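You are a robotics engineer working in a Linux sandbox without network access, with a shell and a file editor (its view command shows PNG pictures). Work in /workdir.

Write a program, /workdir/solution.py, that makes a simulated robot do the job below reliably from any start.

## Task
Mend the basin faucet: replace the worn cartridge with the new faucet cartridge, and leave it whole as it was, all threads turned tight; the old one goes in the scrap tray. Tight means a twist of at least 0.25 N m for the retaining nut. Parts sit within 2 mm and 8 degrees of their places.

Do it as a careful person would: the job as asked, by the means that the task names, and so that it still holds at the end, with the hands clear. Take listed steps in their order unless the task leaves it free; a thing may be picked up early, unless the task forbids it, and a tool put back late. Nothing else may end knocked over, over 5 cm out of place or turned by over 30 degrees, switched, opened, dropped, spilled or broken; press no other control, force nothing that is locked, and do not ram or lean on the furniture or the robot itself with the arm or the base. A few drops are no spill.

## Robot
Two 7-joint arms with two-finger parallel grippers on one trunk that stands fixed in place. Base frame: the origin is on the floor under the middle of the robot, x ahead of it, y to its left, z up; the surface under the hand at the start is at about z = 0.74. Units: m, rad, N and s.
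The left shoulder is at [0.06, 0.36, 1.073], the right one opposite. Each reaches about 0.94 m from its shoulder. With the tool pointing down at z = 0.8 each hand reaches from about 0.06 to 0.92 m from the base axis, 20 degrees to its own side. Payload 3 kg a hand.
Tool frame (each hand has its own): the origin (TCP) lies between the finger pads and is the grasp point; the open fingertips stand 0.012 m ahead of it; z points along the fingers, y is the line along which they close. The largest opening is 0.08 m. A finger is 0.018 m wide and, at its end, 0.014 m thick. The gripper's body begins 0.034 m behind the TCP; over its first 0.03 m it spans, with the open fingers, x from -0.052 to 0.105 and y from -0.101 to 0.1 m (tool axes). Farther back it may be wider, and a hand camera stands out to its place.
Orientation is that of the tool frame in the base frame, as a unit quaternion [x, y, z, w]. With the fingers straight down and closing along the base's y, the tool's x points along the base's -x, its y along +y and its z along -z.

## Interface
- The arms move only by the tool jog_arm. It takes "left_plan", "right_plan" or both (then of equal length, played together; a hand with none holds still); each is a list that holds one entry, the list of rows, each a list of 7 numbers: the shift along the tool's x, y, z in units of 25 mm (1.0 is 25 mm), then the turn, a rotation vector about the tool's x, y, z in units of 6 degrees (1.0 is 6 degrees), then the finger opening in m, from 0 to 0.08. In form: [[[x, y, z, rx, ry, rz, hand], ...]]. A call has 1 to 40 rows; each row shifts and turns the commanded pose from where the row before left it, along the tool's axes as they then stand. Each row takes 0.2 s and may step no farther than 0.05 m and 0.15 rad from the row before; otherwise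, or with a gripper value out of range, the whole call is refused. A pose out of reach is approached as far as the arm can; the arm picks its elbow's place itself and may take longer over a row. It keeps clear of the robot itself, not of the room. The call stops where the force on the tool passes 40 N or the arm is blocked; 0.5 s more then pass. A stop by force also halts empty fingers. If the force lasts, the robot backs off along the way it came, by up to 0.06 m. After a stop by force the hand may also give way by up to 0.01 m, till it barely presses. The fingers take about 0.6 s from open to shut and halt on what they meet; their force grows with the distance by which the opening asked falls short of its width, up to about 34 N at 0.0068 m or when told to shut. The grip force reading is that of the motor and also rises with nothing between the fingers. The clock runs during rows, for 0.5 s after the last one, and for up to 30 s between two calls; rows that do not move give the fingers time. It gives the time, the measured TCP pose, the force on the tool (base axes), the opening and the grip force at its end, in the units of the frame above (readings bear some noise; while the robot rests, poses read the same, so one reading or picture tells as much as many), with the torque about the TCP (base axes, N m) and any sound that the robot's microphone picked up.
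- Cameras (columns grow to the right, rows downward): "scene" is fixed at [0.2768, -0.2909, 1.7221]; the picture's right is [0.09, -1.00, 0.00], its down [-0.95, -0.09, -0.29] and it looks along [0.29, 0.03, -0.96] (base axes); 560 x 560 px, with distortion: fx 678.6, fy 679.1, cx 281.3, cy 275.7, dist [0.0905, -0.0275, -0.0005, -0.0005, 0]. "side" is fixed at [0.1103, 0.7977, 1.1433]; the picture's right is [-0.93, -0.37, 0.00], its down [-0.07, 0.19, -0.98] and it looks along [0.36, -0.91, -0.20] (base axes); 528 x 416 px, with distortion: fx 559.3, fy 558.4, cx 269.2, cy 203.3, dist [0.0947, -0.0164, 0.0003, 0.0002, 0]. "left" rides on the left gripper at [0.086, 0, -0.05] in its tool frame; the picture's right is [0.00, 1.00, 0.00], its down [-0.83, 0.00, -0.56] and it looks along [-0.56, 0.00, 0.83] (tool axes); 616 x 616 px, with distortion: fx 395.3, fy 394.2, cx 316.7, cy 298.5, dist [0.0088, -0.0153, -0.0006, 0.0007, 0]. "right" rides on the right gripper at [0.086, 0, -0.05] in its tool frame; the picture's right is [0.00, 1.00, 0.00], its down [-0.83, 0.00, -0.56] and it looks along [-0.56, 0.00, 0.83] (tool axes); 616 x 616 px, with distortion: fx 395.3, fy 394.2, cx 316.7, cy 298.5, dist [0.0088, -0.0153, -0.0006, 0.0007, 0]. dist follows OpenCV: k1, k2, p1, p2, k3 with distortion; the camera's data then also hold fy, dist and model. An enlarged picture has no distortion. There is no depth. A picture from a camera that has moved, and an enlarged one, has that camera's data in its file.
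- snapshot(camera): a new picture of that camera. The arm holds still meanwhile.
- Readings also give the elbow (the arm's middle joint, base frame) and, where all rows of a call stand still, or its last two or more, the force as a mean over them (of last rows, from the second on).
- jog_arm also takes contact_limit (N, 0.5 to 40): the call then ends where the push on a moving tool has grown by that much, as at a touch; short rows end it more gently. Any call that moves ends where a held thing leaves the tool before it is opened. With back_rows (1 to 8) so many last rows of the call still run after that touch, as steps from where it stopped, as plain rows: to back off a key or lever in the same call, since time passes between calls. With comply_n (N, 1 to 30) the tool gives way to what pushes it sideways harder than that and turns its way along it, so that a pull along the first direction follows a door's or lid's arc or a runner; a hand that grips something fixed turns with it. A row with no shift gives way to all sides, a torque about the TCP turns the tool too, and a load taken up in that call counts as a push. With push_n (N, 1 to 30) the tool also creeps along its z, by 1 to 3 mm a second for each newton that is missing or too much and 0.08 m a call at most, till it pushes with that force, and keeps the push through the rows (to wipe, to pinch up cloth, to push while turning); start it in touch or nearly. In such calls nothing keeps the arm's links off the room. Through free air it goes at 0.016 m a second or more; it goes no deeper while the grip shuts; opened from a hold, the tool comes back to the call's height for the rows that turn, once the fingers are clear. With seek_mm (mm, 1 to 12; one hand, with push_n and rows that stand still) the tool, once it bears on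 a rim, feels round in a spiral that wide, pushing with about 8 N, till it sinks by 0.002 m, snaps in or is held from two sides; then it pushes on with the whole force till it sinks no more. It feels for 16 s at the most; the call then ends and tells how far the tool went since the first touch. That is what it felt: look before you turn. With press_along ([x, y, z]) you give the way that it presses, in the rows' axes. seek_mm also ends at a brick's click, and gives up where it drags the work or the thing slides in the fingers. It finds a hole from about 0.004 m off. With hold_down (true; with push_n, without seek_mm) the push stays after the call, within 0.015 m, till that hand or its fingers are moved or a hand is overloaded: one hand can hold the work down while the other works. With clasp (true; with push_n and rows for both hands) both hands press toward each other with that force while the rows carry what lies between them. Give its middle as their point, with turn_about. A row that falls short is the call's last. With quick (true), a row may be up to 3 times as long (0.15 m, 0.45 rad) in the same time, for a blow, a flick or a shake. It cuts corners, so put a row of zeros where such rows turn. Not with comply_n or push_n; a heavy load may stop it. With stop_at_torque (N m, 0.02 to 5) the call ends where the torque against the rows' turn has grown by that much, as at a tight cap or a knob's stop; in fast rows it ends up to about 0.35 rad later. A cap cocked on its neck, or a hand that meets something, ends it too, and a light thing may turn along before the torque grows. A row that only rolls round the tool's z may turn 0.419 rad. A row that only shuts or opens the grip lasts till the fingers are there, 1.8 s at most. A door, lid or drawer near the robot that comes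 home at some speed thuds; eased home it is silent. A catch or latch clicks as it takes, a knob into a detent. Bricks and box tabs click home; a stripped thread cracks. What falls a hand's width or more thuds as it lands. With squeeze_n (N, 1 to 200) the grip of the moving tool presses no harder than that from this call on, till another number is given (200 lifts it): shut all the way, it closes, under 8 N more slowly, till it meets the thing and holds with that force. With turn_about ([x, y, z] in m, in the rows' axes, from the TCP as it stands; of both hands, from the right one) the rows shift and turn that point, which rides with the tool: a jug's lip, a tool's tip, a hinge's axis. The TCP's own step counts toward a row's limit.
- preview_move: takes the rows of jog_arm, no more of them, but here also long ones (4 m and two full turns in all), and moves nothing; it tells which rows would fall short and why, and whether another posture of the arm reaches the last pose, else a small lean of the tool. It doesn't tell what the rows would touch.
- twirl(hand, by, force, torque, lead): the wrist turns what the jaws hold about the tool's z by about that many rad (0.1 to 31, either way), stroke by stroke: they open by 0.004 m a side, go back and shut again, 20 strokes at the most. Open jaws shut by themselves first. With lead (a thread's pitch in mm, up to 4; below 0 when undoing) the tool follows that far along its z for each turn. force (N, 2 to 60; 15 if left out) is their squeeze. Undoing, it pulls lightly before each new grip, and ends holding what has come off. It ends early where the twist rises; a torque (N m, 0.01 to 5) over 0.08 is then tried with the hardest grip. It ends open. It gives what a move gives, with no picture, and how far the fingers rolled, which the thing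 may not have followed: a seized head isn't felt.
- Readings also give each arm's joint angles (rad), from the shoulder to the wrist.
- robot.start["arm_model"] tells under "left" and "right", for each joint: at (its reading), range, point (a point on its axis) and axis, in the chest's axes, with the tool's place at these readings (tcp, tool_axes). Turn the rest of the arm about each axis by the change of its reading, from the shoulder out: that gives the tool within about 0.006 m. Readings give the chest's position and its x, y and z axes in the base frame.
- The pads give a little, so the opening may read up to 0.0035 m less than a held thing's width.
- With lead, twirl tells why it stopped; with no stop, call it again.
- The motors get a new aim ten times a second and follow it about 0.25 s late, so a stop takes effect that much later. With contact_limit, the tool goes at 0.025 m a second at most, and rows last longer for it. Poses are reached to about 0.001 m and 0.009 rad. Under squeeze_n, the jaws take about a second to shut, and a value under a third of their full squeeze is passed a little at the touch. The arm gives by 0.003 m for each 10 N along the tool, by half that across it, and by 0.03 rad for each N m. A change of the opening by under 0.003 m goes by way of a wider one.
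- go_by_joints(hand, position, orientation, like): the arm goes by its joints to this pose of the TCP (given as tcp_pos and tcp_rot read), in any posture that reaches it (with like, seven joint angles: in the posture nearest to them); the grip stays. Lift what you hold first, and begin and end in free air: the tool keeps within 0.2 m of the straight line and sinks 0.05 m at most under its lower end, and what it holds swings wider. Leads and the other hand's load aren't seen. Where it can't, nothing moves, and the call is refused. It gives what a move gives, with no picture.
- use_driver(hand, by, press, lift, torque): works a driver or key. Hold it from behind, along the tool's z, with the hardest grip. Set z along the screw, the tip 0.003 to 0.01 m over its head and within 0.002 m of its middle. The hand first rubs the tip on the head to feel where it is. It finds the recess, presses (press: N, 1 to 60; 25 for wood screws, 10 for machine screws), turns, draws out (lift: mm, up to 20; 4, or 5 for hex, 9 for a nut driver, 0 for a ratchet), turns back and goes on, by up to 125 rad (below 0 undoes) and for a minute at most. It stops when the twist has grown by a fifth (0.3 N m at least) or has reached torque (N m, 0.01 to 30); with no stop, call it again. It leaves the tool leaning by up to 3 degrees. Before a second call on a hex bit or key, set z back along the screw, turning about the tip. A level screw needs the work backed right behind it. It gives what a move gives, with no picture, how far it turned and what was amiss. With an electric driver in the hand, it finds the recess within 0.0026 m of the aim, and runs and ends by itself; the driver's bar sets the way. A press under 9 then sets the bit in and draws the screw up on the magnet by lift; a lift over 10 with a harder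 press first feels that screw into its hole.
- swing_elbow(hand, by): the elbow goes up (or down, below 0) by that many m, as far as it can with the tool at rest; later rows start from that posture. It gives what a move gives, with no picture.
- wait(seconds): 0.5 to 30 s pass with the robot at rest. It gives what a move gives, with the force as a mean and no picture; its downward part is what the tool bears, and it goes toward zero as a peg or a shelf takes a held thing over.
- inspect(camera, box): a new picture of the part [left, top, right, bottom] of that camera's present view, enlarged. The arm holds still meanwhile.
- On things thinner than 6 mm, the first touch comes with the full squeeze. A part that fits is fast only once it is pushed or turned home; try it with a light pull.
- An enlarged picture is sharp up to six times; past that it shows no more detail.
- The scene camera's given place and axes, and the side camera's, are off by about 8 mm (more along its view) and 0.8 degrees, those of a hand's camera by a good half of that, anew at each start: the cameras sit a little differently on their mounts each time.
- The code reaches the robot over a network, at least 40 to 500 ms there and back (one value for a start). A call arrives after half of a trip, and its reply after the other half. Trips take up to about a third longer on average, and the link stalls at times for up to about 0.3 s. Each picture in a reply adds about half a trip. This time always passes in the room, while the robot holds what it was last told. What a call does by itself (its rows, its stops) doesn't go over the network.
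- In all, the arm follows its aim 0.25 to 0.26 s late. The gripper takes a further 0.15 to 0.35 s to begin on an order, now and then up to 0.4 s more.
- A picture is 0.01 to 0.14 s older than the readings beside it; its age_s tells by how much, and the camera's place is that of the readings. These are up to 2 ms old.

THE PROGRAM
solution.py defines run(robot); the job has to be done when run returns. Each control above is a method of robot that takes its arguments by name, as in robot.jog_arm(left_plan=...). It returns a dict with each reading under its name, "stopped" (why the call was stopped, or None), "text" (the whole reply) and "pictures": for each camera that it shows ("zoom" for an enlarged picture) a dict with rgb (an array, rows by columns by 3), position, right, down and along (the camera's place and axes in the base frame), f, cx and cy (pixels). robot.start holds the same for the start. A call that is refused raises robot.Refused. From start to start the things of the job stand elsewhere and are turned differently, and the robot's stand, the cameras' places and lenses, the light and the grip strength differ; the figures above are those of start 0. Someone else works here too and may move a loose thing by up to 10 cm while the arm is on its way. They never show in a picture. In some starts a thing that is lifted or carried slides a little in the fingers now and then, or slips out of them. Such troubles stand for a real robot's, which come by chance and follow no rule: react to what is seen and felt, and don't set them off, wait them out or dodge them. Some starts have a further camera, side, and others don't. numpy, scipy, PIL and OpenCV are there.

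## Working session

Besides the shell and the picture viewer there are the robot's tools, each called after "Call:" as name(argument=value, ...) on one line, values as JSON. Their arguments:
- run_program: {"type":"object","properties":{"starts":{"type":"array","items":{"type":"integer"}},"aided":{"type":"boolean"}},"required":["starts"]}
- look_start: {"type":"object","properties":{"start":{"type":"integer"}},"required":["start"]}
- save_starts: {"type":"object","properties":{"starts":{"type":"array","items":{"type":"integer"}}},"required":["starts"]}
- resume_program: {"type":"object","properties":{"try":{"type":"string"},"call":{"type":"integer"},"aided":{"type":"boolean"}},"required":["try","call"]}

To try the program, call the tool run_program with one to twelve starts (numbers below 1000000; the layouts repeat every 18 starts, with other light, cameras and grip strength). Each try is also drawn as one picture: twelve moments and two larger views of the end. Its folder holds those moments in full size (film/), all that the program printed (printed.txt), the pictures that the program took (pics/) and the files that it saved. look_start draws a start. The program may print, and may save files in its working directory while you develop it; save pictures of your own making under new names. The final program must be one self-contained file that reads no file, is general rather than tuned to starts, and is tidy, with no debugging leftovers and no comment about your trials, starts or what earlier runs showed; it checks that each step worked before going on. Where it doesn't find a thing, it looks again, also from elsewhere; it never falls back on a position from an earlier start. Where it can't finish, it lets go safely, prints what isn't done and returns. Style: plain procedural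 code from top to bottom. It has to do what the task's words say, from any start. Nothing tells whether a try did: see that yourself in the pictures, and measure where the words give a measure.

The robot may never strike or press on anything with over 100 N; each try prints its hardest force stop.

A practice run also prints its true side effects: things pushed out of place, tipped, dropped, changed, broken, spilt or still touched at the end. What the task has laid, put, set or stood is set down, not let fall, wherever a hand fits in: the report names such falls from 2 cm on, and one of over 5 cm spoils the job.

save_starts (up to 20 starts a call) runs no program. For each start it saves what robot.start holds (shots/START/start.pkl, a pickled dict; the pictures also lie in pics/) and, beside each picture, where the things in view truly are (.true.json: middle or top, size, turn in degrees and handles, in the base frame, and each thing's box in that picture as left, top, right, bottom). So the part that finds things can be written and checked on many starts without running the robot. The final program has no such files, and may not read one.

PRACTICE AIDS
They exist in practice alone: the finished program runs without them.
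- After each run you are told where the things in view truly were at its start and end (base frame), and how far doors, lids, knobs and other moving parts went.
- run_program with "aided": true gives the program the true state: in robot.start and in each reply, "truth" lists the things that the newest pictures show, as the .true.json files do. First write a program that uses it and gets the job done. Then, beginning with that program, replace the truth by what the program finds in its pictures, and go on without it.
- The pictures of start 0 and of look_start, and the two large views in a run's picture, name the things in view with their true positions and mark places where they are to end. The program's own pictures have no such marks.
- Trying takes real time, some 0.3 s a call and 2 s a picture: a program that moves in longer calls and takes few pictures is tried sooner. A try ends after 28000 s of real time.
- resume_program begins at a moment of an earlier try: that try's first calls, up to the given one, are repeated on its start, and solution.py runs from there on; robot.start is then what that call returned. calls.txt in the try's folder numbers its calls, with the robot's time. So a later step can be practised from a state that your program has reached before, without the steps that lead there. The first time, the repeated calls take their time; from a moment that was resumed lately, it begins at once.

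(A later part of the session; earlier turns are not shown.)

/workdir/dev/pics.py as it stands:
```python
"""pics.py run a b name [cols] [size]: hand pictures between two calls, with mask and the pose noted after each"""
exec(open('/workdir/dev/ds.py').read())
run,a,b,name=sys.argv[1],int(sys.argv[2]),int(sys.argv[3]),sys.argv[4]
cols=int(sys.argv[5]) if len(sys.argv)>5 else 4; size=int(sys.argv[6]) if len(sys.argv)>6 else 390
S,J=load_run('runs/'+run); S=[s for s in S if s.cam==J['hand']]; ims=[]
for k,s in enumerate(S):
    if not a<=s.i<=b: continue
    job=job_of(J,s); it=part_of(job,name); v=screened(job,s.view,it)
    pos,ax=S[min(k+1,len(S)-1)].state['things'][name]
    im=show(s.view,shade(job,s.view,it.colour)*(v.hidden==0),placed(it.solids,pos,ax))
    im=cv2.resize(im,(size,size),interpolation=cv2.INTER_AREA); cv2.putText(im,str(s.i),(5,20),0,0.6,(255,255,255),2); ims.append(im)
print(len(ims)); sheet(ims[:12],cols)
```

Call:
run_program(starts=[398,399,400,401,402,403,404,405,406,407,408,415])

```text
start 398: the program ran to its end; ended at 538 s after 256 calls; force stops 0; side effects: none; picture: runs/066_start398/film.png
truly, at the start (base frame, m): faucet cartridge middle [0.463, -0.182, 0.773], turned -138.0 degrees; retaining nut middle [0.64, -0.32, 0.839], turned -90.0 degrees; faucet lever middle [0.609, -0.32, 0.88], turned -90.0 degrees; worn cartridge middle [0.638, -0.32, 0.843], turned -90.0 degrees; scrap tray top [0.675, -0.13, 0.744], turned -87.0 degrees; number zero tile middle [0.525, 0.017, 0.789], turned -90.0 degrees; number three tile middle [0.525, 0.058, 0.789], turned -90.0 degrees; number nine tile middle [0.525, 0.099, 0.789], turned -90.0 degrees; measuring jug middle [0.22, -0.773, 1.02], turned 180.0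 degrees; number one tile middle [0.525, 0.14, 0.789], turned -90.0 degrees; number six tile middle [0.525, 0.181, 0.789], turned -90.0 degrees; tile holder middle [0.525, 0.14, 0.754], turned -90.0 degrees; number zero tile middle [0.525, 0.222, 0.789], turned -90.0 degrees; scrap tray middle [0.675, -0.13, 0.757], turned -87.0 degrees; oak number board middle [0.65, 0.14, 0.757], turned -90.0 degrees; number eight tile middle [0.525, 0.263, 0.789], turned -90.0 degrees
truly, at the end (base frame, m): faucet cartridge middle [0.638, -0.32, 0.843], turned -90.0 degrees; retaining nut middle [0.64, -0.32, 0.839], turned -91.0 degrees; faucet lever middle [0.609, -0.32, 0.88], turned -90.0 degrees; worn cartridge middle [0.675, -0.13, 0.777], turned -85.0 degrees; scrap tray top [0.675, -0.13, 0.744], turned -87.0 degrees; leaflet middle [0.876, -0.365, 0.873], turned -92.0 degrees; scrap tray middle [0.675, -0.13, 0.757], turned -87.0 degrees; number zero tile middle [0.525, 0.017, 0.789], turned -90.0 degrees; number one tile middle [0.525, 0.14, 0.789], turned -90.0 degrees; number nine tile middle [0.525, 0.099, 0.789], turned -90.0 degrees; number six tile middle [0.525, 0.181, 0.789], turned -90.0 degrees; number three tile middle [0.525, 0.058, 0.789], turned -90.0 degrees; number zero tile middle [0.525, 0.222, 0.789], turned -90.0 degrees; number eight tile middle [0.525, 0.263, 0.789], turned -90.0 degrees

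start 399: the program ran to its end; ended at 509 s after 246 calls; force stops 0; side effects: none; picture: runs/066_start399/film.png
truly, at the start (base frame, m): faucet cartridge middle [0.535, -0.375, 0.773], turned -171.0 degrees; retaining nut middle [0.64, -0.32, 0.839], turned -90.0 degrees; faucet lever middle [0.609, -0.32, 0.88], turned -90.0 degrees; worn cartridge middle [0.638, -0.32, 0.843], turned -90.0 degrees; scrap tray top [0.643, -0.144, 0.744], turned 81.0 degrees; number zero tile middle [0.525, 0.017, 0.789], turned -90.0 degrees; number three tile middle [0.525, 0.058, 0.789], turned -90.0 degrees; number nine tile middle [0.525, 0.099, 0.789], turned -90.0 degrees; number one tile middle [0.525, 0.14, 0.789], turned -90.0 degrees; scrap tray middle [0.643, -0.144, 0.757], turned 81.0 degrees; number six tile middle [0.525, 0.181, 0.789], turned -90.0 degrees; oak number board middle [0.65, 0.14, 0.757], turned -90.0 degrees; tile holder middle [0.525, 0.14, 0.754], turned -90.0 degrees; number zero tile middle [0.525, 0.222, 0.789], turned -90.0 degrees; measuring jug middle [0.22, -0.773, 1.02], turned 180.0 degrees; leaflet middle [0.857, -0.235, 0.873], turned -89.0 degrees
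truly, at the end (base frame, m): faucet cartridge middle [0.638, -0.32, 0.843], turned -90.0 degrees; retaining nut middle [0.64, -0.32, 0.839], turned -56.0 degrees; faucet lever middle [0.609, -0.32, 0.88], turned -90.0 degrees; worn cartridge middle [0.642, -0.144, 0.777], turned -94.0 degrees; scrap tray top [0.643, -0.144, 0.744], turned 81.0 degrees; leaflet middle [0.857, -0.235, 0.873], turned -89.0 degrees; scrap tray middle [0.643, -0.144, 0.757], turned 81.0 degrees; number six tile middle [0.525, 0.181, 0.789], turned -90.0 degrees; number one tile middle [0.525, 0.14, 0.789], turned -90.0 degrees; number zero tile middle [0.525, 0.222, 0.789], turned -90.0 degrees; number nine tile middle [0.525, 0.099, 0.789], turned -90.0 degrees; number zero tile middle [0.525, 0.017, 0.789], turned -90.0 degrees; number three tile middle [0.525, 0.058, 0.789], turned -90.0 degrees; tile holder middle [0.525, 0.14, 0.754], turned -90.0 degrees

start 400: the program ran to its end; ended at 643 s after 321 calls; force stops 0; side effects: none; picture: runs/066_start400/film.png
truly, at the start (base frame, m): faucet cartridge middle [0.463, -0.22, 0.773], turned 121.0 degrees; retaining nut middle [0.64, -0.32, 0.839], turned -90.0 degrees; faucet lever middle [0.609, -0.32, 0.88], turned -90.0 degrees; worn cartridge middle [0.638, -0.32, 0.843], turned -90.0 degrees; scrap tray top [0.591, -0.144, 0.744], turned -75.0 degrees; number zero tile middle [0.525, 0.017, 0.789], turned -90.0 degrees; number three tile middle [0.525, 0.058, 0.789], turned -90.0 degrees; number nine tile middle [0.525, 0.099, 0.789], turned -90.0 degrees; number one tile middle [0.525, 0.14, 0.789], turned -90.0 degrees; scrap tray middle [0.591, -0.144, 0.757], turned -75.0 degrees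; number six tile middle [0.525, 0.181, 0.789], turned -90.0 degrees; tile holder middle [0.525, 0.14, 0.754], turned -90.0 degrees; oak number board middle [0.65, 0.14, 0.757], turned -90.0 degrees; number zero tile middle [0.525, 0.222, 0.789], turned -90.0 degrees; number eight tile middle [0.525, 0.263, 0.789], turned -90.0 degrees; leaflet middle [0.816, -0.253, 0.873], turned -100.0 degrees
truly, at the end (base frame, m): faucet cartridge middle [0.639, -0.321, 0.843], turned -90.0 degrees; retaining nut middle [0.64, -0.32, 0.839], turned -66.0 degrees; faucet lever middle [0.609, -0.32, 0.88], turned -90.0 degrees; worn cartridge middle [0.591, -0.144, 0.777], turned -94.0 degrees; scrap tray top [0.591, -0.144, 0.744], turned -75.0 degrees; leaflet middle [0.816, -0.253, 0.873], turned -100.0 degrees; scrap tray middle [0.591, -0.144, 0.757], turned -75.0 degrees; number six tile middle [0.525, 0.181, 0.789], turned -90.0 degrees; number one tile middle [0.525, 0.14, 0.789], turned -90.0 degrees; number zero tile middle [0.525, 0.222, 0.789], turned -90.0 degrees; number nine tile middle [0.525, 0.099, 0.789], turned -90.0 degrees; number zero tile middle [0.525, 0.017, 0.789], turned -90.0 degrees; number eight tile middle [0.525, 0.263, 0.789], turned -90.0 degrees; number three tile middle [0.525, 0.058, 0.789], turned -90.0 degrees; tile holder middle [0.525, 0.14, 0.754], turned -90.0 degrees

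start 401: the program ran to its end; ended at 553 s after 248 calls; force stops 0; side effects: none; picture: runs/066_start401/film.png
truly, at the start (base frame, m): faucet cartridge middle [0.426, -0.095, 0.773], turned -133.0 degrees; retaining nut middle [0.59, -0.32, 0.839], turned -90.0 degrees; faucet lever middle [0.559, -0.32, 0.88], turned -90.0 degrees; worn cartridge middle [0.588, -0.32, 0.843], turned -90.0 degrees; scrap tray top [0.58, -0.132, 0.744], turned 124.0 degrees; number zero tile middle [0.475, 0.017, 0.789], turned -90.0 degrees; number three tile middle [0.475, 0.058, 0.789], turned -90.0 degrees; number nine tile middle [0.475, 0.099, 0.789], turned -90.0 degrees; number one tile middle [0.475, 0.14, 0.789], turned -90.0 degrees; number six tile middle [0.475, 0.181, 0.789], turned -90.0 degrees; tile holder middle [0.475, 0.14, 0.754], turned -90.0 degrees; scrap tray middle [0.58, -0.132, 0.757], turned 124.0 degrees; number zero tile middle [0.475, 0.222, 0.789], turned -90.0 degrees; oak number board middle [0.6, 0.14, 0.757], turned -90.0 degrees; number eight tile middle [0.475, 0.263, 0.789], turned -90.0 degrees
truly, at the end (base frame, m): faucet cartridge middle [0.588, -0.32, 0.843], turned -90.0 degrees; retaining nut middle [0.59, -0.32, 0.839], turned -76.0 degrees; faucet lever middle [0.559, -0.32, 0.88], turned -90.0 degrees; worn cartridge middle [0.577, -0.131, 0.777], turned -94.0 degrees; scrap tray top [0.58, -0.132, 0.744], turned 124.0 degrees; leaflet middle [0.796, -0.243, 0.873], turned -88.0 degrees; scrap tray middle [0.58, -0.132, 0.757], turned 124.0 degrees; number nine tile middle [0.475, 0.099, 0.789], turned -90.0 degrees; number one tile middle [0.475, 0.14, 0.789], turned -90.0 degrees; number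 three tile middle [0.475, 0.058, 0.789], turned -90.0 degrees; number six tile middle [0.475, 0.181, 0.789], turned -90.0 degrees; number zero tile middle [0.475, 0.017, 0.789], turned -90.0 degrees; number zero tile middle [0.475, 0.222, 0.789], turned -90.0 degrees; number eight tile middle [0.475, 0.263, 0.789], turned -90.0 degrees; tile holder middle [0.475, 0.14, 0.754], turned -90.0 degrees

start 402: the program ran to its end; ended at 530 s after 246 calls; force stops 0; side effects: none; picture: runs/066_start402/film.png
truly, at the start (base frame, m): faucet cartridge middle [0.405, -0.22, 0.773], turned 171.0 degrees; retaining nut middle [0.54, -0.32, 0.839], turned -90.0 degrees; faucet lever middle [0.509, -0.32, 0.88], turned -90.0 degrees; worn cartridge middle [0.538, -0.32, 0.843], turned -90.0 degrees; scrap tray top [0.575, -0.13, 0.744], turned -87.0 degrees; number zero tile middle [0.425, 0.017, 0.789], turned -90.0 degrees; number three tile middle [0.425, 0.058, 0.789], turned -90.0 degrees; number nine tile middle [0.425, 0.099, 0.789], turned -90.0 degrees; number one tile middle [0.425, 0.14, 0.789], turned -90.0 degrees; number six tile middle [0.425, 0.181, 0.789], turned -90.0 degrees; tile holder middle [0.425, 0.14, 0.754], turned -90.0 degrees; measuring jug middle [0.12, -0.773, 1.02], turned 180.0 degrees; scrap tray middle [0.575, -0.13, 0.757], turned -87.0 degrees; number zero tile middle [0.425, 0.222, 0.789], turned -90.0 degrees; oak number board middle [0.55, 0.14, 0.757], turned -90.0 degrees; number eight tile middle [0.425, 0.263, 0.789], turned -90.0 degrees
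truly, at the end (base frame, m): faucet cartridge middle [0.538, -0.32, 0.843], turned -90.0 degrees; retaining nut middle [0.54, -0.32, 0.839], turned -93.0 degrees; faucet lever middle [0.509, -0.32, 0.88], turned -89.0 degrees; worn cartridge middle [0.573, -0.13, 0.777], turned -87.0 degrees; scrap tray top [0.575, -0.13, 0.744], turned -87.0 degrees; leaflet middle [0.781, -0.284, 0.873], turned -94.0 degrees; scrap tray middle [0.575, -0.13, 0.757], turned -87.0 degrees; number nine tile middle [0.425, 0.099, 0.789], turned -90.0 degrees; number one tile middle [0.425, 0.14, 0.789], turned -90.0 degrees; number three tile middle [0.425, 0.058, 0.789], turned -90.0 degrees; number six tile middle [0.425, 0.181, 0.789], turned -90.0 degrees; number zero tile middle [0.425, 0.017, 0.789], turned -90.0 degrees; number zero tile middle [0.425, 0.222, 0.789], turned -90.0 degrees; number eight tile middle [0.425, 0.263, 0.789], turned -90.0 degrees; tile holder middle [0.425, 0.14, 0.754], turned -90.0 degrees

start 403: the program ran to its end; ended at 592 s after 266 calls; force stops 0; side effects: none; picture: runs/066_start403/film.png
truly, at the start (base frame, m): faucet cartridge middle [0.72, -0.043, 0.773], turned 144.0 degrees; retaining nut middle [0.74, -0.32, 0.839], turned -90.0 degrees; faucet lever middle [0.709, -0.32, 0.88], turned -90.0 degrees; worn cartridge middle [0.738, -0.32, 0.843], turned -90.0 degrees; scrap tray top [0.607, -0.226, 0.744], turned 84.0 degrees; number zero tile middle [0.625, 0.017, 0.789], turned -90.0 degrees; number three tile middle [0.625, 0.058, 0.789], turned -90.0 degrees; number nine tile middle [0.625, 0.099, 0.789], turned -90.0 degrees; number one tile middle [0.625, 0.14, 0.789], turned -90.0 degrees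; number six tile middle [0.625, 0.181, 0.789], turned -90.0 degrees; tile holder middle [0.625, 0.14, 0.754], turned -90.0 degrees; number zero tile middle [0.625, 0.222, 0.789], turned -90.0 degrees; number eight tile middle [0.625, 0.263, 0.789], turned -90.0 degrees; scrap tray middle [0.607, -0.226, 0.757], turned 84.0 degrees; measuring jug middle [0.32, -0.773, 1.02], turned 180.0 degrees; oak number board middle [0.75, 0.14, 0.757], turned -90.0 degrees
truly, at the end (base frame, m): faucet cartridge middle [0.739, -0.32, 0.843], turned -90.0 degrees; retaining nut middle [0.74, -0.32, 0.839], turned -77.0 degrees; faucet lever middle [0.709, -0.32, 0.88], turned -90.0 degrees; worn cartridge middle [0.605, -0.227, 0.777], turned -85.0 degrees; scrap tray top [0.607, -0.226, 0.744], turned 84.0 degrees; leaflet middle [0.944, -0.338, 0.873], turned -81.0 degrees; scrap tray middle [0.607, -0.226, 0.757], turned 84.0 degrees; number zero tile middle [0.625, 0.017, 0.789], turned -90.0 degrees

start 404: the program ran to its end; ended at 650 s after 308 calls; force stops 0; side effects: none; picture: runs/066_start404/film.png
truly, at the start (base frame, m): faucet cartridge middle [0.426, -0.355, 0.773], turned 138.0 degrees; retaining nut middle [0.59, -0.32, 0.839], turned -90.0 degrees; faucet lever middle [0.559, -0.32, 0.88], turned -90.0 degrees; worn cartridge middle [0.588, -0.32, 0.843], turned -90.0 degrees; scrap tray top [0.625, -0.13, 0.744], turned -87.0 degrees; number zero tile middle [0.475, 0.017, 0.789], turned -90.0 degrees; number three tile middle [0.475, 0.058, 0.789], turned -90.0 degrees; number nine tile middle [0.475, 0.099, 0.789], turned -90.0 degrees; scrap tray middle [0.625, -0.13, 0.757], turned -87.0 degrees; number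 one tile middle [0.475, 0.14, 0.789], turned -90.0 degrees; measuring jug middle [0.17, -0.773, 1.02], turned 180.0 degrees; number six tile middle [0.475, 0.181, 0.789], turned -90.0 degrees; tile holder middle [0.475, 0.14, 0.754], turned -90.0 degrees; oak number board middle [0.6, 0.14, 0.757], turned -90.0 degrees; leaflet middle [0.818, -0.351, 0.873], turned -94.0 degrees
truly, at the end (base frame, m): faucet cartridge middle [0.589, -0.32, 0.843], turned -90.0 degrees; retaining nut middle [0.59, -0.32, 0.839], turned -68.0 degrees; faucet lever middle [0.559, -0.32, 0.88], turned -90.0 degrees; worn cartridge middle [0.623, -0.13, 0.777], turned -88.0 degrees; scrap tray top [0.625, -0.13, 0.744], turned -87.0 degrees; leaflet middle [0.818, -0.351, 0.873], turned -94.0 degrees; scrap tray middle [0.625, -0.13, 0.757], turned -87.0 degrees; number one tile middle [0.475, 0.14, 0.789], turned -90.0 degrees; number nine tile middle [0.475, 0.099, 0.789], turned -90.0 degrees; number six tile middle [0.475, 0.181, 0.789], turned -90.0 degrees; number three tile middle [0.475, 0.058, 0.789], turned -90.0 degrees; number zero tile middle [0.475, 0.017, 0.789], turned -90.0 degrees; tile holder middle [0.475, 0.14, 0.754], turned -90.0 degrees

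start 405: the program ran to its end; ended at 514 s after 257 calls; force stops 0; side effects: none; picture: runs/066_start405/film.png
truly, at the start (base frame, m): faucet cartridge middle [0.43, -0.19, 0.773], turned -34.0 degrees; retaining nut middle [0.54, -0.32, 0.839], turned -90.0 degrees; faucet lever middle [0.509, -0.32, 0.88], turned -90.0 degrees; worn cartridge middle [0.538, -0.32, 0.843], turned -90.0 degrees; scrap tray top [0.575, -0.13, 0.744], turned -87.0 degrees; number zero tile middle [0.425, 0.017, 0.789], turned -90.0 degrees; number three tile middle [0.425, 0.058, 0.789], turned -90.0 degrees; number nine tile middle [0.425, 0.099, 0.789], turned -90.0 degrees; number one tile middle [0.425, 0.14, 0.789], turned -90.0 degrees; scrap tray middle [0.575, -0.13, 0.757], turned -87.0 degrees; number six tile middle [0.425, 0.181, 0.789], turned -90.0 degrees; tile holder middle [0.425, 0.14, 0.754], turned -90.0 degrees; oak number board middle [0.55, 0.14, 0.757], turned -90.0 degrees; number zero tile middle [0.425, 0.222, 0.789], turned -90.0 degrees
truly, at the end (base frame, m): faucet cartridge middle [0.538, -0.32, 0.843], turned -90.0 degrees; retaining nut middle [0.54, -0.32, 0.839], turned -72.0 degrees; faucet lever middle [0.509, -0.32, 0.88], turned -90.0 degrees; worn cartridge middle [0.575, -0.129, 0.777], turned -94.0 degrees; scrap tray top [0.575, -0.13, 0.744], turned -87.0 degrees; leaflet middle [0.764, -0.386, 0.873], turned -87.0 degrees; scrap tray middle [0.575, -0.13, 0.757], turned -87.0 degrees; number nine tile middle [0.425, 0.099, 0.789], turned -90.0 degrees; number one tile middle [0.425, 0.14, 0.789], turned -90.0 degrees; number three tile middle [0.425, 0.058, 0.789], turned -90.0 degrees; number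 six tile middle [0.425, 0.181, 0.789], turned -90.0 degrees; number zero tile middle [0.425, 0.017, 0.789], turned -90.0 degrees; number zero tile middle [0.425, 0.222, 0.789], turned -90.0 degrees; tile holder middle [0.425, 0.14, 0.754], turned -90.0 degrees

start 406: the program ran to its end; ended at 506 s after 254 calls; force stops 0; side effects: none; picture: runs/066_start406/film.png
truly, at the start (base frame, m): faucet cartridge middle [0.383, -0.191, 0.773], turned 162.0 degrees; retaining nut middle [0.54, -0.32, 0.839], turned -90.0 degrees; faucet lever middle [0.509, -0.32, 0.88], turned -90.0 degrees; worn cartridge middle [0.538, -0.32, 0.843], turned -90.0 degrees; scrap tray top [0.534, -0.123, 0.744], turned 48.0 degrees; number zero tile middle [0.425, 0.017, 0.789], turned -90.0 degrees; number three tile middle [0.425, 0.058, 0.789], turned -90.0 degrees; number nine tile middle [0.425, 0.099, 0.789], turned -90.0 degrees; number one tile middle [0.425, 0.14, 0.789], turned -90.0 degrees; number six tile middle [0.425, 0.181, 0.789], turned -90.0 degrees; measuring jug middle [0.12, -0.773, 1.02], turned 180.0 degrees; tile holder middle [0.425, 0.14, 0.754], turned -90.0 degrees
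truly, at the end (base frame, m): faucet cartridge middle [0.538, -0.32, 0.843], turned -90.0 degrees; retaining nut middle [0.54, -0.32, 0.839], turned -95.0 degrees; faucet lever middle [0.509, -0.32, 0.88], turned -90.0 degrees; worn cartridge middle [0.533, -0.124, 0.777], turned -94.0 degrees; scrap tray top [0.534, -0.123, 0.744], turned 48.0 degrees; leaflet middle [0.777, -0.431, 0.873], turned -91.0 degrees; scrap tray middle [0.534, -0.123, 0.757], turned 48.0 degrees; number nine tile middle [0.425, 0.099, 0.789], turned -90.0 degrees; number three tile middle [0.425, 0.058, 0.789], turned -90.0 degrees; number one tile middle [0.425, 0.14, 0.789], turned -90.0 degrees; number zero tile middle [0.425, 0.017, 0.789], turned -90.0 degrees; number six tile middle [0.425, 0.181, 0.789], turned -90.0 degrees; number zero tile middle [0.425, 0.222, 0.789], turned -90.0 degrees; tile holder middle [0.425, 0.14, 0.754], turned -90.0 degrees; number eight tile middle [0.425, 0.263, 0.789], turned -90.0 degrees

start 407: the program ran to its end; ended at 522 s after 264 calls; force stops 0; side effects: none; picture: runs/066_start407/film.png
truly, at the start (base frame, m): faucet cartridge middle [0.496, -0.187, 0.773], turned -179.0 degrees; retaining nut middle [0.64, -0.32, 0.839], turned -90.0 degrees; faucet lever middle [0.609, -0.32, 0.88], turned -90.0 degrees; worn cartridge middle [0.638, -0.32, 0.843], turned -90.0 degrees; scrap tray top [0.675, -0.13, 0.744], turned -87.0 degrees; number zero tile middle [0.525, 0.017, 0.789], turned -90.0 degrees; number three tile middle [0.525, 0.058, 0.789], turned -90.0 degrees; number nine tile middle [0.525, 0.099, 0.789], turned -90.0 degrees; number one tile middle [0.525, 0.14, 0.789], turned -90.0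 degrees; number six tile middle [0.525, 0.181, 0.789], turned -90.0 degrees; oak number board middle [0.65, 0.14, 0.757], turned -90.0 degrees; tile holder middle [0.525, 0.14, 0.754], turned -90.0 degrees; number zero tile middle [0.525, 0.222, 0.789], turned -90.0 degrees; number eight tile middle [0.525, 0.263, 0.789], turned -90.0 degrees; scrap tray middle [0.675, -0.13, 0.757], turned -87.0 degrees; measuring jug middle [0.22, -0.773, 1.02], turned 180.0 degrees
truly, at the end (base frame, m): faucet cartridge middle [0.638, -0.32, 0.843], turned -90.0 degrees; retaining nut middle [0.64, -0.32, 0.839], turned -91.0 degrees; faucet lever middle [0.609, -0.32, 0.88], turned -90.0 degrees; worn cartridge middle [0.676, -0.13, 0.777], turned -85.0 degrees; scrap tray top [0.675, -0.13, 0.744], turned -87.0 degrees; leaflet middle [0.88, -0.367, 0.873], turned -94.0 degrees; scrap tray middle [0.675, -0.13, 0.757], turned -87.0 degrees; number six tile middle [0.525, 0.181, 0.789], turned -90.0 degrees; number zero tile middle [0.525, 0.222, 0.789], turned -90.0 degrees; number one tile middle [0.525, 0.14, 0.789], turned -90.0 degrees; number eight tile middle [0.525, 0.263, 0.789], turned -90.0 degrees; number nine tile middle [0.525, 0.099, 0.789], turned -90.0 degrees; number zero tile middle [0.525, 0.017, 0.789], turned -90.0 degrees; number three tile middle [0.525, 0.058, 0.789], turned -90.0 degrees; tile holder middle [0.525, 0.14, 0.754], turned -90.0 degrees

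start 408: the program ran to its end; ended at 622 s after 280 calls; force stops 0; side effects: none; picture: runs/066_start408/film.png
truly, at the start (base frame, m): faucet cartridge middle [0.424, -0.241, 0.773], turned -109.0 degrees; retaining nut middle [0.54, -0.32, 0.839], turned -90.0 degrees; faucet lever middle [0.509, -0.32, 0.88], turned -90.0 degrees; worn cartridge middle [0.538, -0.32, 0.843], turned -90.0 degrees; scrap tray top [0.477, -0.097, 0.744], turned 10.0 degrees; number zero tile middle [0.425, 0.017, 0.789], turned -90.0 degrees; number three tile middle [0.425, 0.058, 0.789], turned -90.0 degrees; number nine tile middle [0.425, 0.099, 0.789], turned -90.0 degrees; scrap tray middle [0.477, -0.097, 0.757], turned 10.0 degrees; number one tile middle [0.425, 0.14, 0.789], turned -90.0 degrees; number six tile middle [0.425, 0.181, 0.789], turned -90.0 degrees; tile holder middle [0.425, 0.14, 0.754], turned -90.0 degrees; leaflet middle [0.764, -0.368, 0.873], turned -88.0 degrees; number zero tile middle [0.425, 0.222, 0.789], turned -90.0 degrees; oak number board middle [0.55, 0.14, 0.757], turned -90.0 degrees; measuring jug middle [0.12, -0.773, 1.02], turned 180.0 degrees
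truly, at the end (base frame, m): faucet cartridge middle [0.538, -0.32, 0.843], turned -90.0 degrees; retaining nut middle [0.54, -0.32, 0.839], turned -77.0 degrees; faucet lever middle [0.509, -0.32, 0.88], turned -90.0 degrees; worn cartridge middle [0.475, -0.097, 0.777], turned -95.0 degrees; scrap tray top [0.477, -0.097, 0.744], turned 10.0 degrees; leaflet middle [0.764, -0.368, 0.873], turned -88.0 degrees; scrap tray middle [0.477, -0.097, 0.757], turned 10.0 degrees; number nine tile middle [0.425, 0.099, 0.789], turned -90.0 degrees; number one tile middle [0.425, 0.14, 0.789], turned -90.0 degrees; number three tile middle [0.425, 0.058, 0.789], turned -90.0 degrees; number six tile middle [0.425, 0.181, 0.789], turned -90.0 degrees; number zero tile middle [0.425, 0.017, 0.789], turned -90.0 degrees; number zero tile middle [0.425, 0.222, 0.789], turned -90.0 degrees; number eight tile middle [0.425, 0.263, 0.789], turned -90.0 degrees; tile holder middle [0.425, 0.14, 0.754], turned -90.0 degrees

start 415: the program ran to its end; ended at 555 s after 298 calls; force stops 1, the hardest at 40 N; side effects: none; picture: runs/066_start415/film.png
truly, at the start (base frame, m): faucet cartridge middle [0.685, 0.191, 0.773], turned 175.0 degrees; retaining nut middle [0.75, 0.297, 0.839], turned -45.0 degrees; faucet lever middle [0.728, 0.275, 0.88], turned -45.0 degrees; worn cartridge middle [0.748, 0.296, 0.843], turned -45.0 degrees; scrap tray top [0.64, 0.456, 0.744], turned -42.0 degrees; measuring jug middle [0.773, -0.32, 1.02], turned -135.0 degrees; number zero tile middle [0.43, 0.454, 0.789], turned -45.0 degrees; number three tile middle [0.401, 0.483, 0.789], turned -45.0 degrees; number nine tile middle [0.372, 0.512, 0.789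], turned -45.0 degrees; number one tile middle [0.343, 0.541, 0.789], turned -45.0 degrees; number six tile middle [0.314, 0.57, 0.789], turned -45.0 degrees; tile holder middle [0.343, 0.541, 0.754], turned -45.0 degrees; number zero tile middle [0.285, 0.599, 0.789], turned -45.0 degrees; number eight tile middle [0.256, 0.628, 0.789], turned -45.0 degrees; oak number board middle [0.431, 0.629, 0.757], turned -45.0 degrees; scrap tray middle [0.64, 0.456, 0.757], turned -42.0 degrees
truly, at the end (base frame, m): faucet cartridge middle [0.748, 0.296, 0.843], turned -45.0 degrees; retaining nut middle [0.75, 0.297, 0.839], turned -49.0 degrees; faucet lever middle [0.728, 0.275, 0.88], turned -45.0 degrees; worn cartridge middle [0.64, 0.455, 0.777], turned -43.0 degrees; scrap tray top [0.64, 0.456, 0.744], turned -42.0 degrees; leaflet middle [0.931, 0.456, 0.873], turned -44.0 degrees; scrap tray middle [0.64, 0.456, 0.757], turned -42.0 degrees; spares tub lid middle [0.582, -0.511, 1.054], turned -135.0 degrees; spares tub middle [0.582, -0.511, 0.998], turned -135.0 degrees; number zero tile middle [0.43, 0.454, 0.789], turned -45.0 degrees
```

```bash
cd /workdir; for d in runs/066_*; do echo "$d: $(cat $d/printed.txt | head -3)"; done
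```

```text
runs/066_start398: 
runs/066_start399: 
runs/066_start400: 
runs/066_start401: 
runs/066_start402: 
runs/066_start403: 
runs/066_start404: 
runs/066_start405: 
runs/066_start406: 
runs/066_start407: 
runs/066_start408: 
runs/066_start415: 
```

```bash
cd /workdir; cp solution.py dev/locked_066.py; rm -rf dev/p_v12; cp -r dev/p dev/p_v12; ls runs/066_start400 runs/066_start400/film; ls runs/066_start400/pics | grep -c png; head -5 runs/066_start400/calls.txt; ls runs/066_start400/pics | head
```

```text
runs/066_start400:
calls.txt
film
film.png
pics
printed.txt
solution.py

runs/066_start400/film:
00_0s.png
01_29s.png
02_57s.png
03_88s.png
04_118s.png
05_150s.png
06_203s.png
07_271s.png
08_338s.png
09_423s.png
10_525s.png
11_643s.png
114
1 0.2 s inspect
2 1.9 s go_by_joints
3 5.0 s jog_arm
4 7.3 s jog_arm
5 8.8 s jog_arm
000_left.json
000_left.png
000_right.json
000_right.png
000_scene.json
000_scene.png
000_side.json
000_side.png
001_zoom.json
001_zoom.png
```

View /workdir/runs/066_start400/film.png

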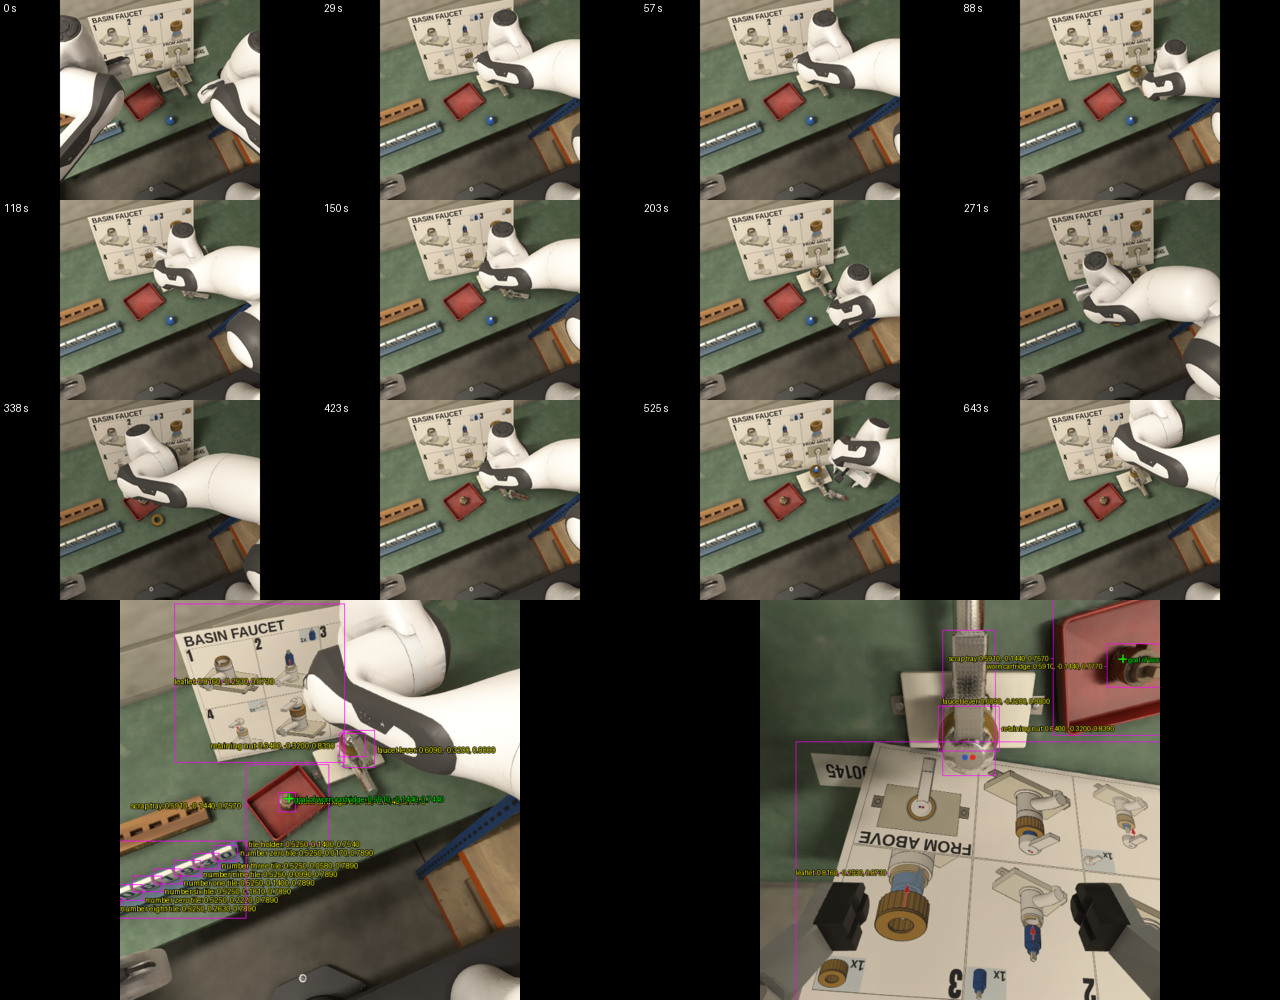

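```bash
cd /workdir; cat > dev/sheet.py <<'E'
import sys,glob,cv2,numpy as np
run,a,b=sys.argv[1],int(sys.argv[2]),int(sys.argv[3]); size=int(sys.argv[4]) if len(sys.argv)>4 else 150
fs=[f for f in sorted(glob.glob(f'runs/{run}/pics/*.png')) if 'zoom' not in f and a<=int(f.split('/')[-1][:3])<=b]
ims=[]
for f in fs:
    im=cv2.resize(cv2.imread(f),(size,size),interpolation=cv2.INTER_AREA); cv2.putText(im,f.split('/')[-1][:3],(2,12),0,0.45,(0,255,255),1); ims.append(im)
cols=1350//size
while len(ims)%cols: ims.append(0*ims[0])
cv2.imwrite(sys.argv[5] if len(sys.argv)>5 else '/tmp/m.png',np.vstack([np.hstack(ims[i:i+cols]) for i in range(0,len(ims),cols)]))
print(len(fs))
E
ls runs/066_start400/pics/*.png | tail -2; for d in runs/066_*; do echo $d $(ls $d/pics/*.png | grep -vc zoom); done; python dev/sheet.py 066_start400 14 999 150
```

```text
runs/066_start400/pics/362_right.png
runs/066_start400/pics/363_zoom.png
runs/066_start398 59
runs/066_start399 55
runs/066_start400 80
runs/066_start401 55
runs/066_start402 54
runs/066_start403 60
runs/066_start404 70
runs/066_start405 55
runs/066_start406 55
runs/066_start407 59
runs/066_start408 63
runs/066_start415 63
73
```

View /tmp/m.png

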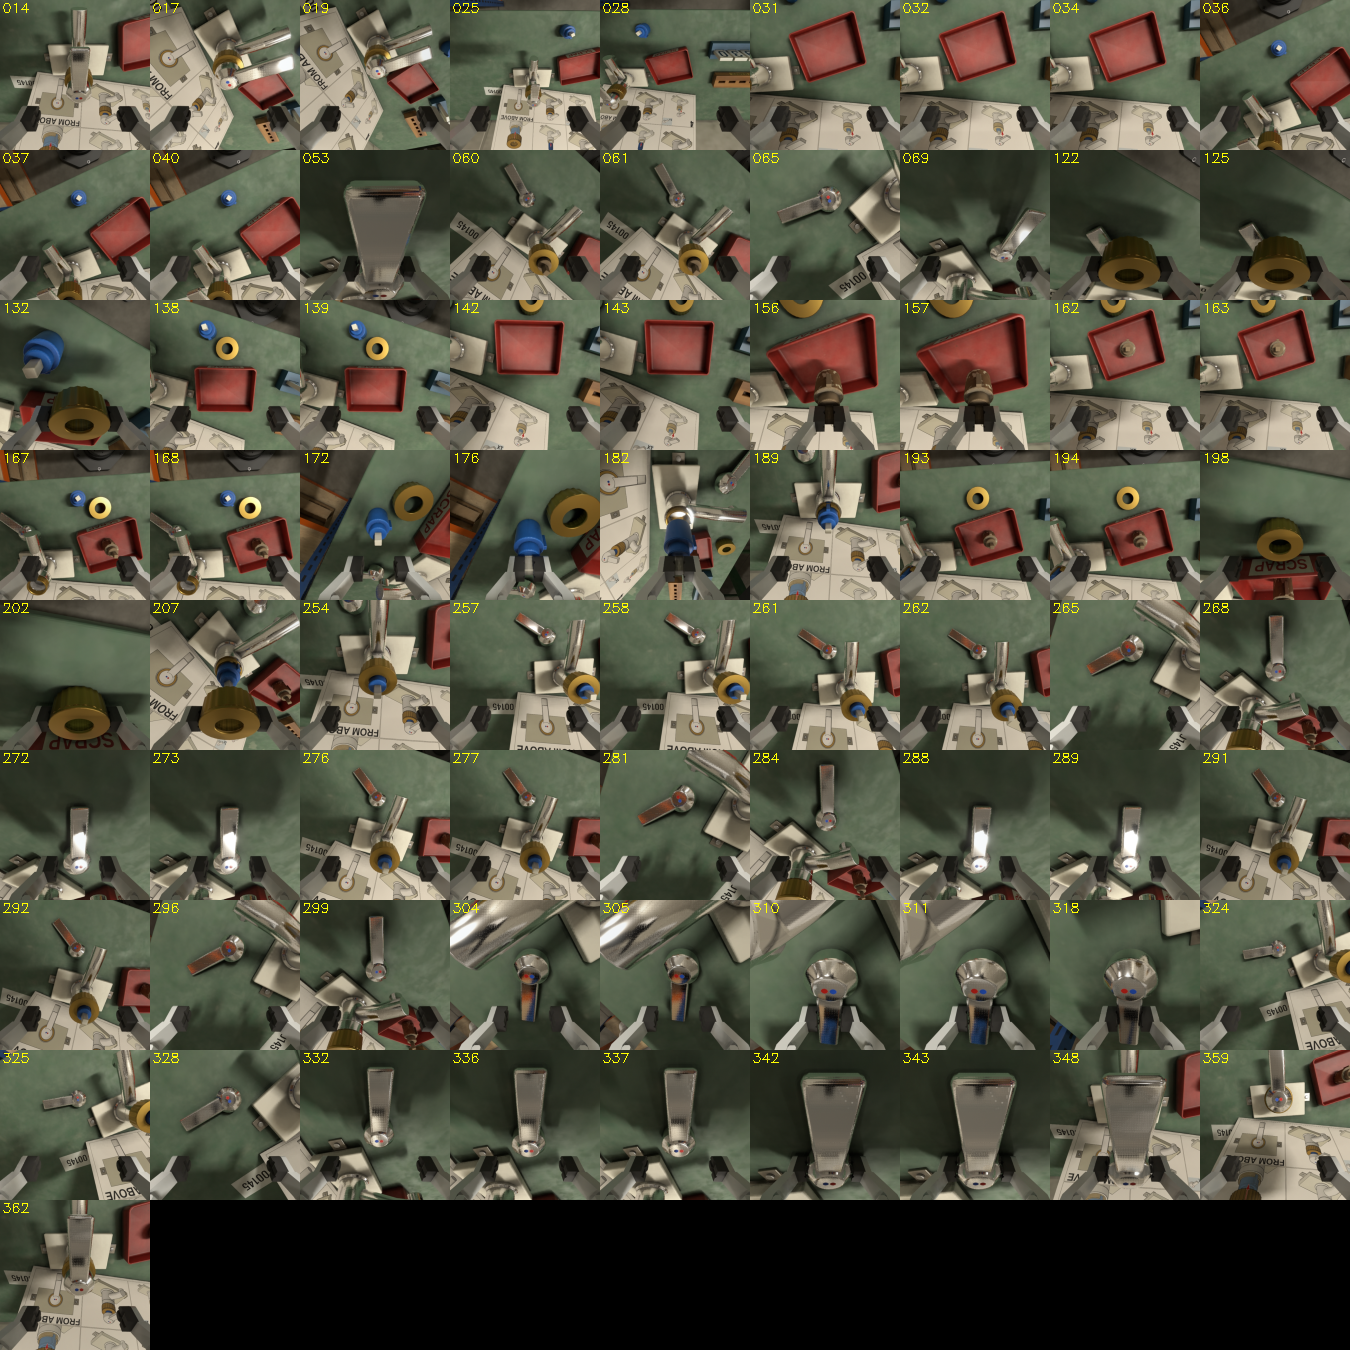

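```bash
cd /workdir; python dev/sheet.py 066_start404 36 999 135 /tmp/m.png; python dev/sheet.py 066_start415 36 999 135 /tmp/m2.png
```

```text
55
48
```

View /tmp/m.png

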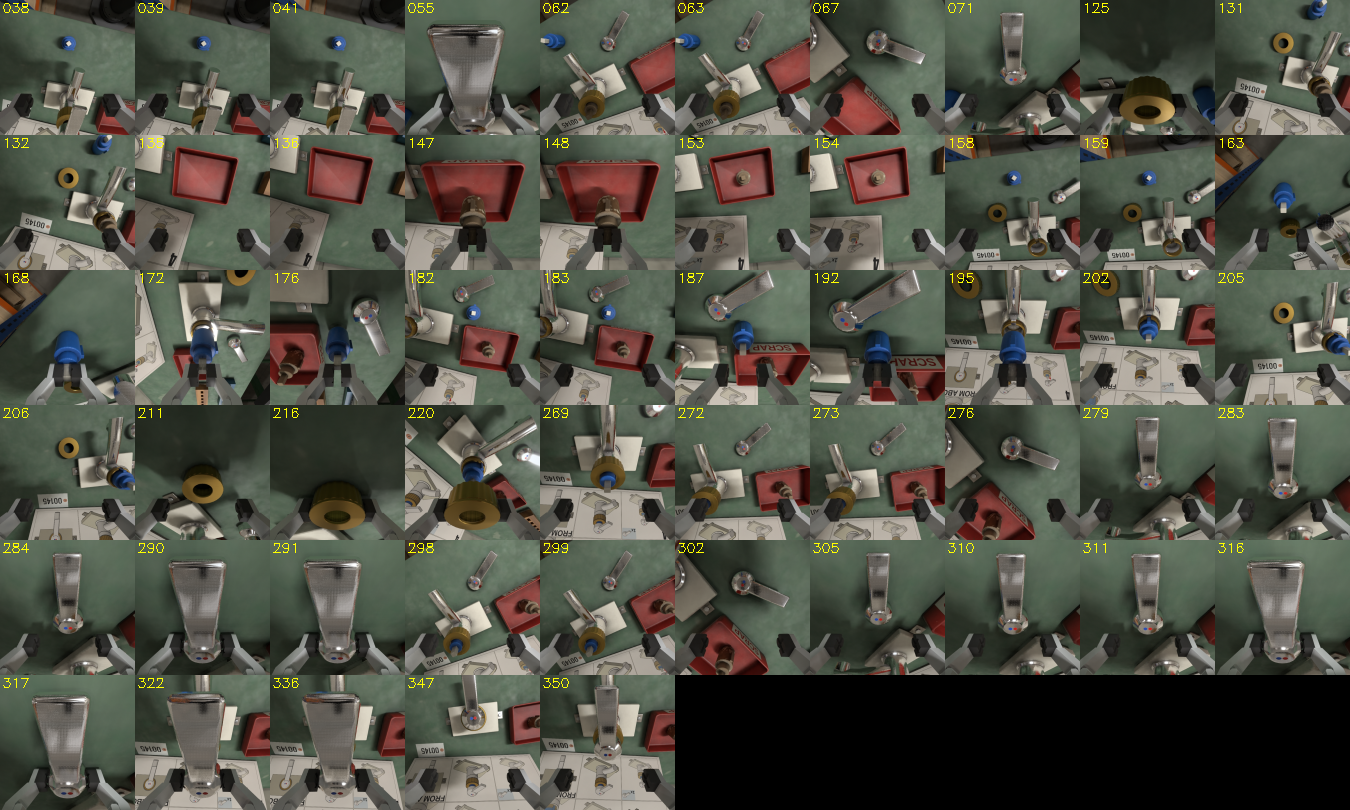

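View /tmp/m2.png

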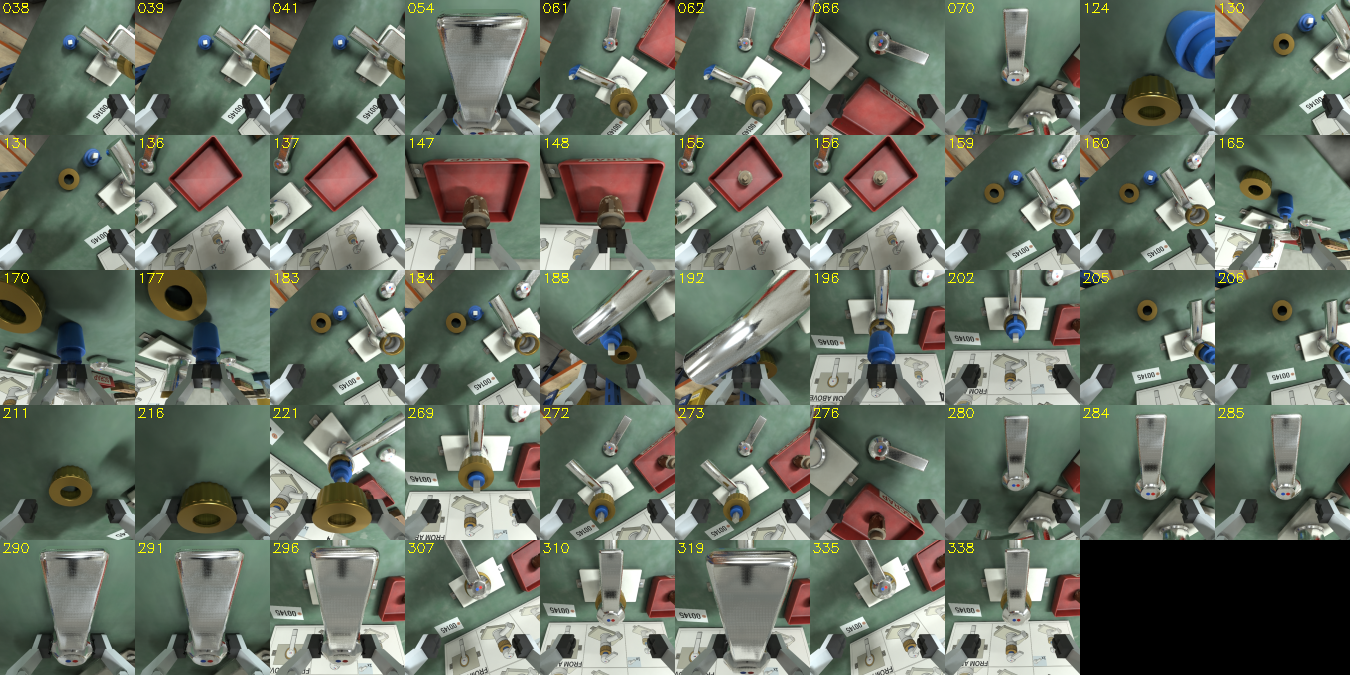

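```bash
cd /workdir; ls runs/066_start400/pics | grep -E "^(27[2-5]|28[89]|290)" | grep png; python - <<'E'
import cv2,numpy as np
ims=[cv2.imread(f'/workdir/runs/066_start400/pics/{n}_right.png') for n in ('272','288')]
out=np.hstack([cv2.resize(i[400:540,250:390],(420,420),interpolation=cv2.INTER_NEAREST) for i in ims])
cv2.imwrite('/tmp/m.png',out)
print(ims[0][478,305:345:2].tolist())
E
```

```text
272_right.png
273_right.png
288_right.png
289_right.png
[[183, 196, 206], [195, 204, 211], [210, 198, 199], [163, 126, 120], [168, 122, 113], [174, 128, 120], [173, 131, 124], [173, 139, 133], [210, 190, 186], [255, 251, 248], [242, 243, 252], [165, 171, 209], [153, 161, 212], [160, 168, 218], [170, 178, 223], [184, 192, 229], [202, 210, 237], [224, 229, 243], [250, 249, 250], [252, 251, 248]]
```

View /tmp/m.png

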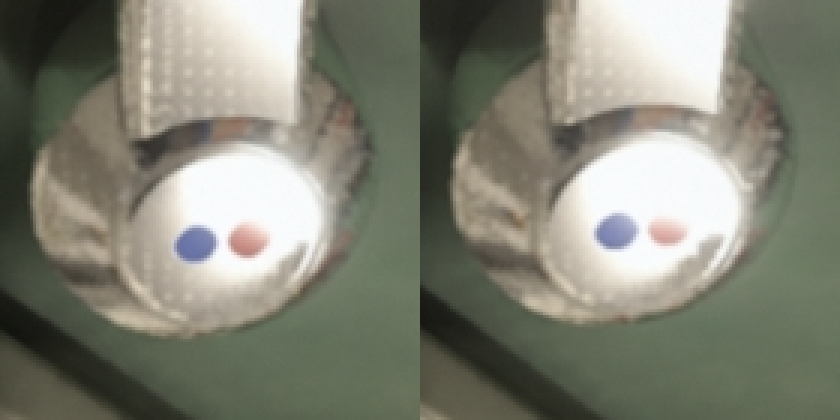

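```bash
cd /workdir; python dev/pics.py 064_start390 47 56 lever 3 420; grep -l "measure_lever FAILED" runs/*/log.txt | tr '\n' ' '
```

```text
6
runs/031_start0/log.txt runs/035_start0/log.txt runs/035_start11/log.txt runs/035_start14/log.txt runs/039_start211/log.txt runs/039_start212/log.txt runs/041_start217/log.txt runs/041_start218/log.txt runs/041_start219/log.txt runs/041_start220/log.txt runs/042_start220/log.txt runs/047_start207/log.txt runs/049_start256/log.txt runs/052_start279/log.txt runs/057_start349/log.txt runs/057_start350/log.txt runs/057_start351/log.txt runs/057_start354/log.txt runs/057_start355/log.txt runs/057_start356/log.txt runs/057_start361/log.txt runs/058_start348/log.txt runs/058_start349/log.txt runs/058_start352/log.txt runs/058_start353/log.txt runs/058_start355/log.txt runs/059_start366/log.txt runs/064_start390/log.txt runs/064_start397/log.txt 
```

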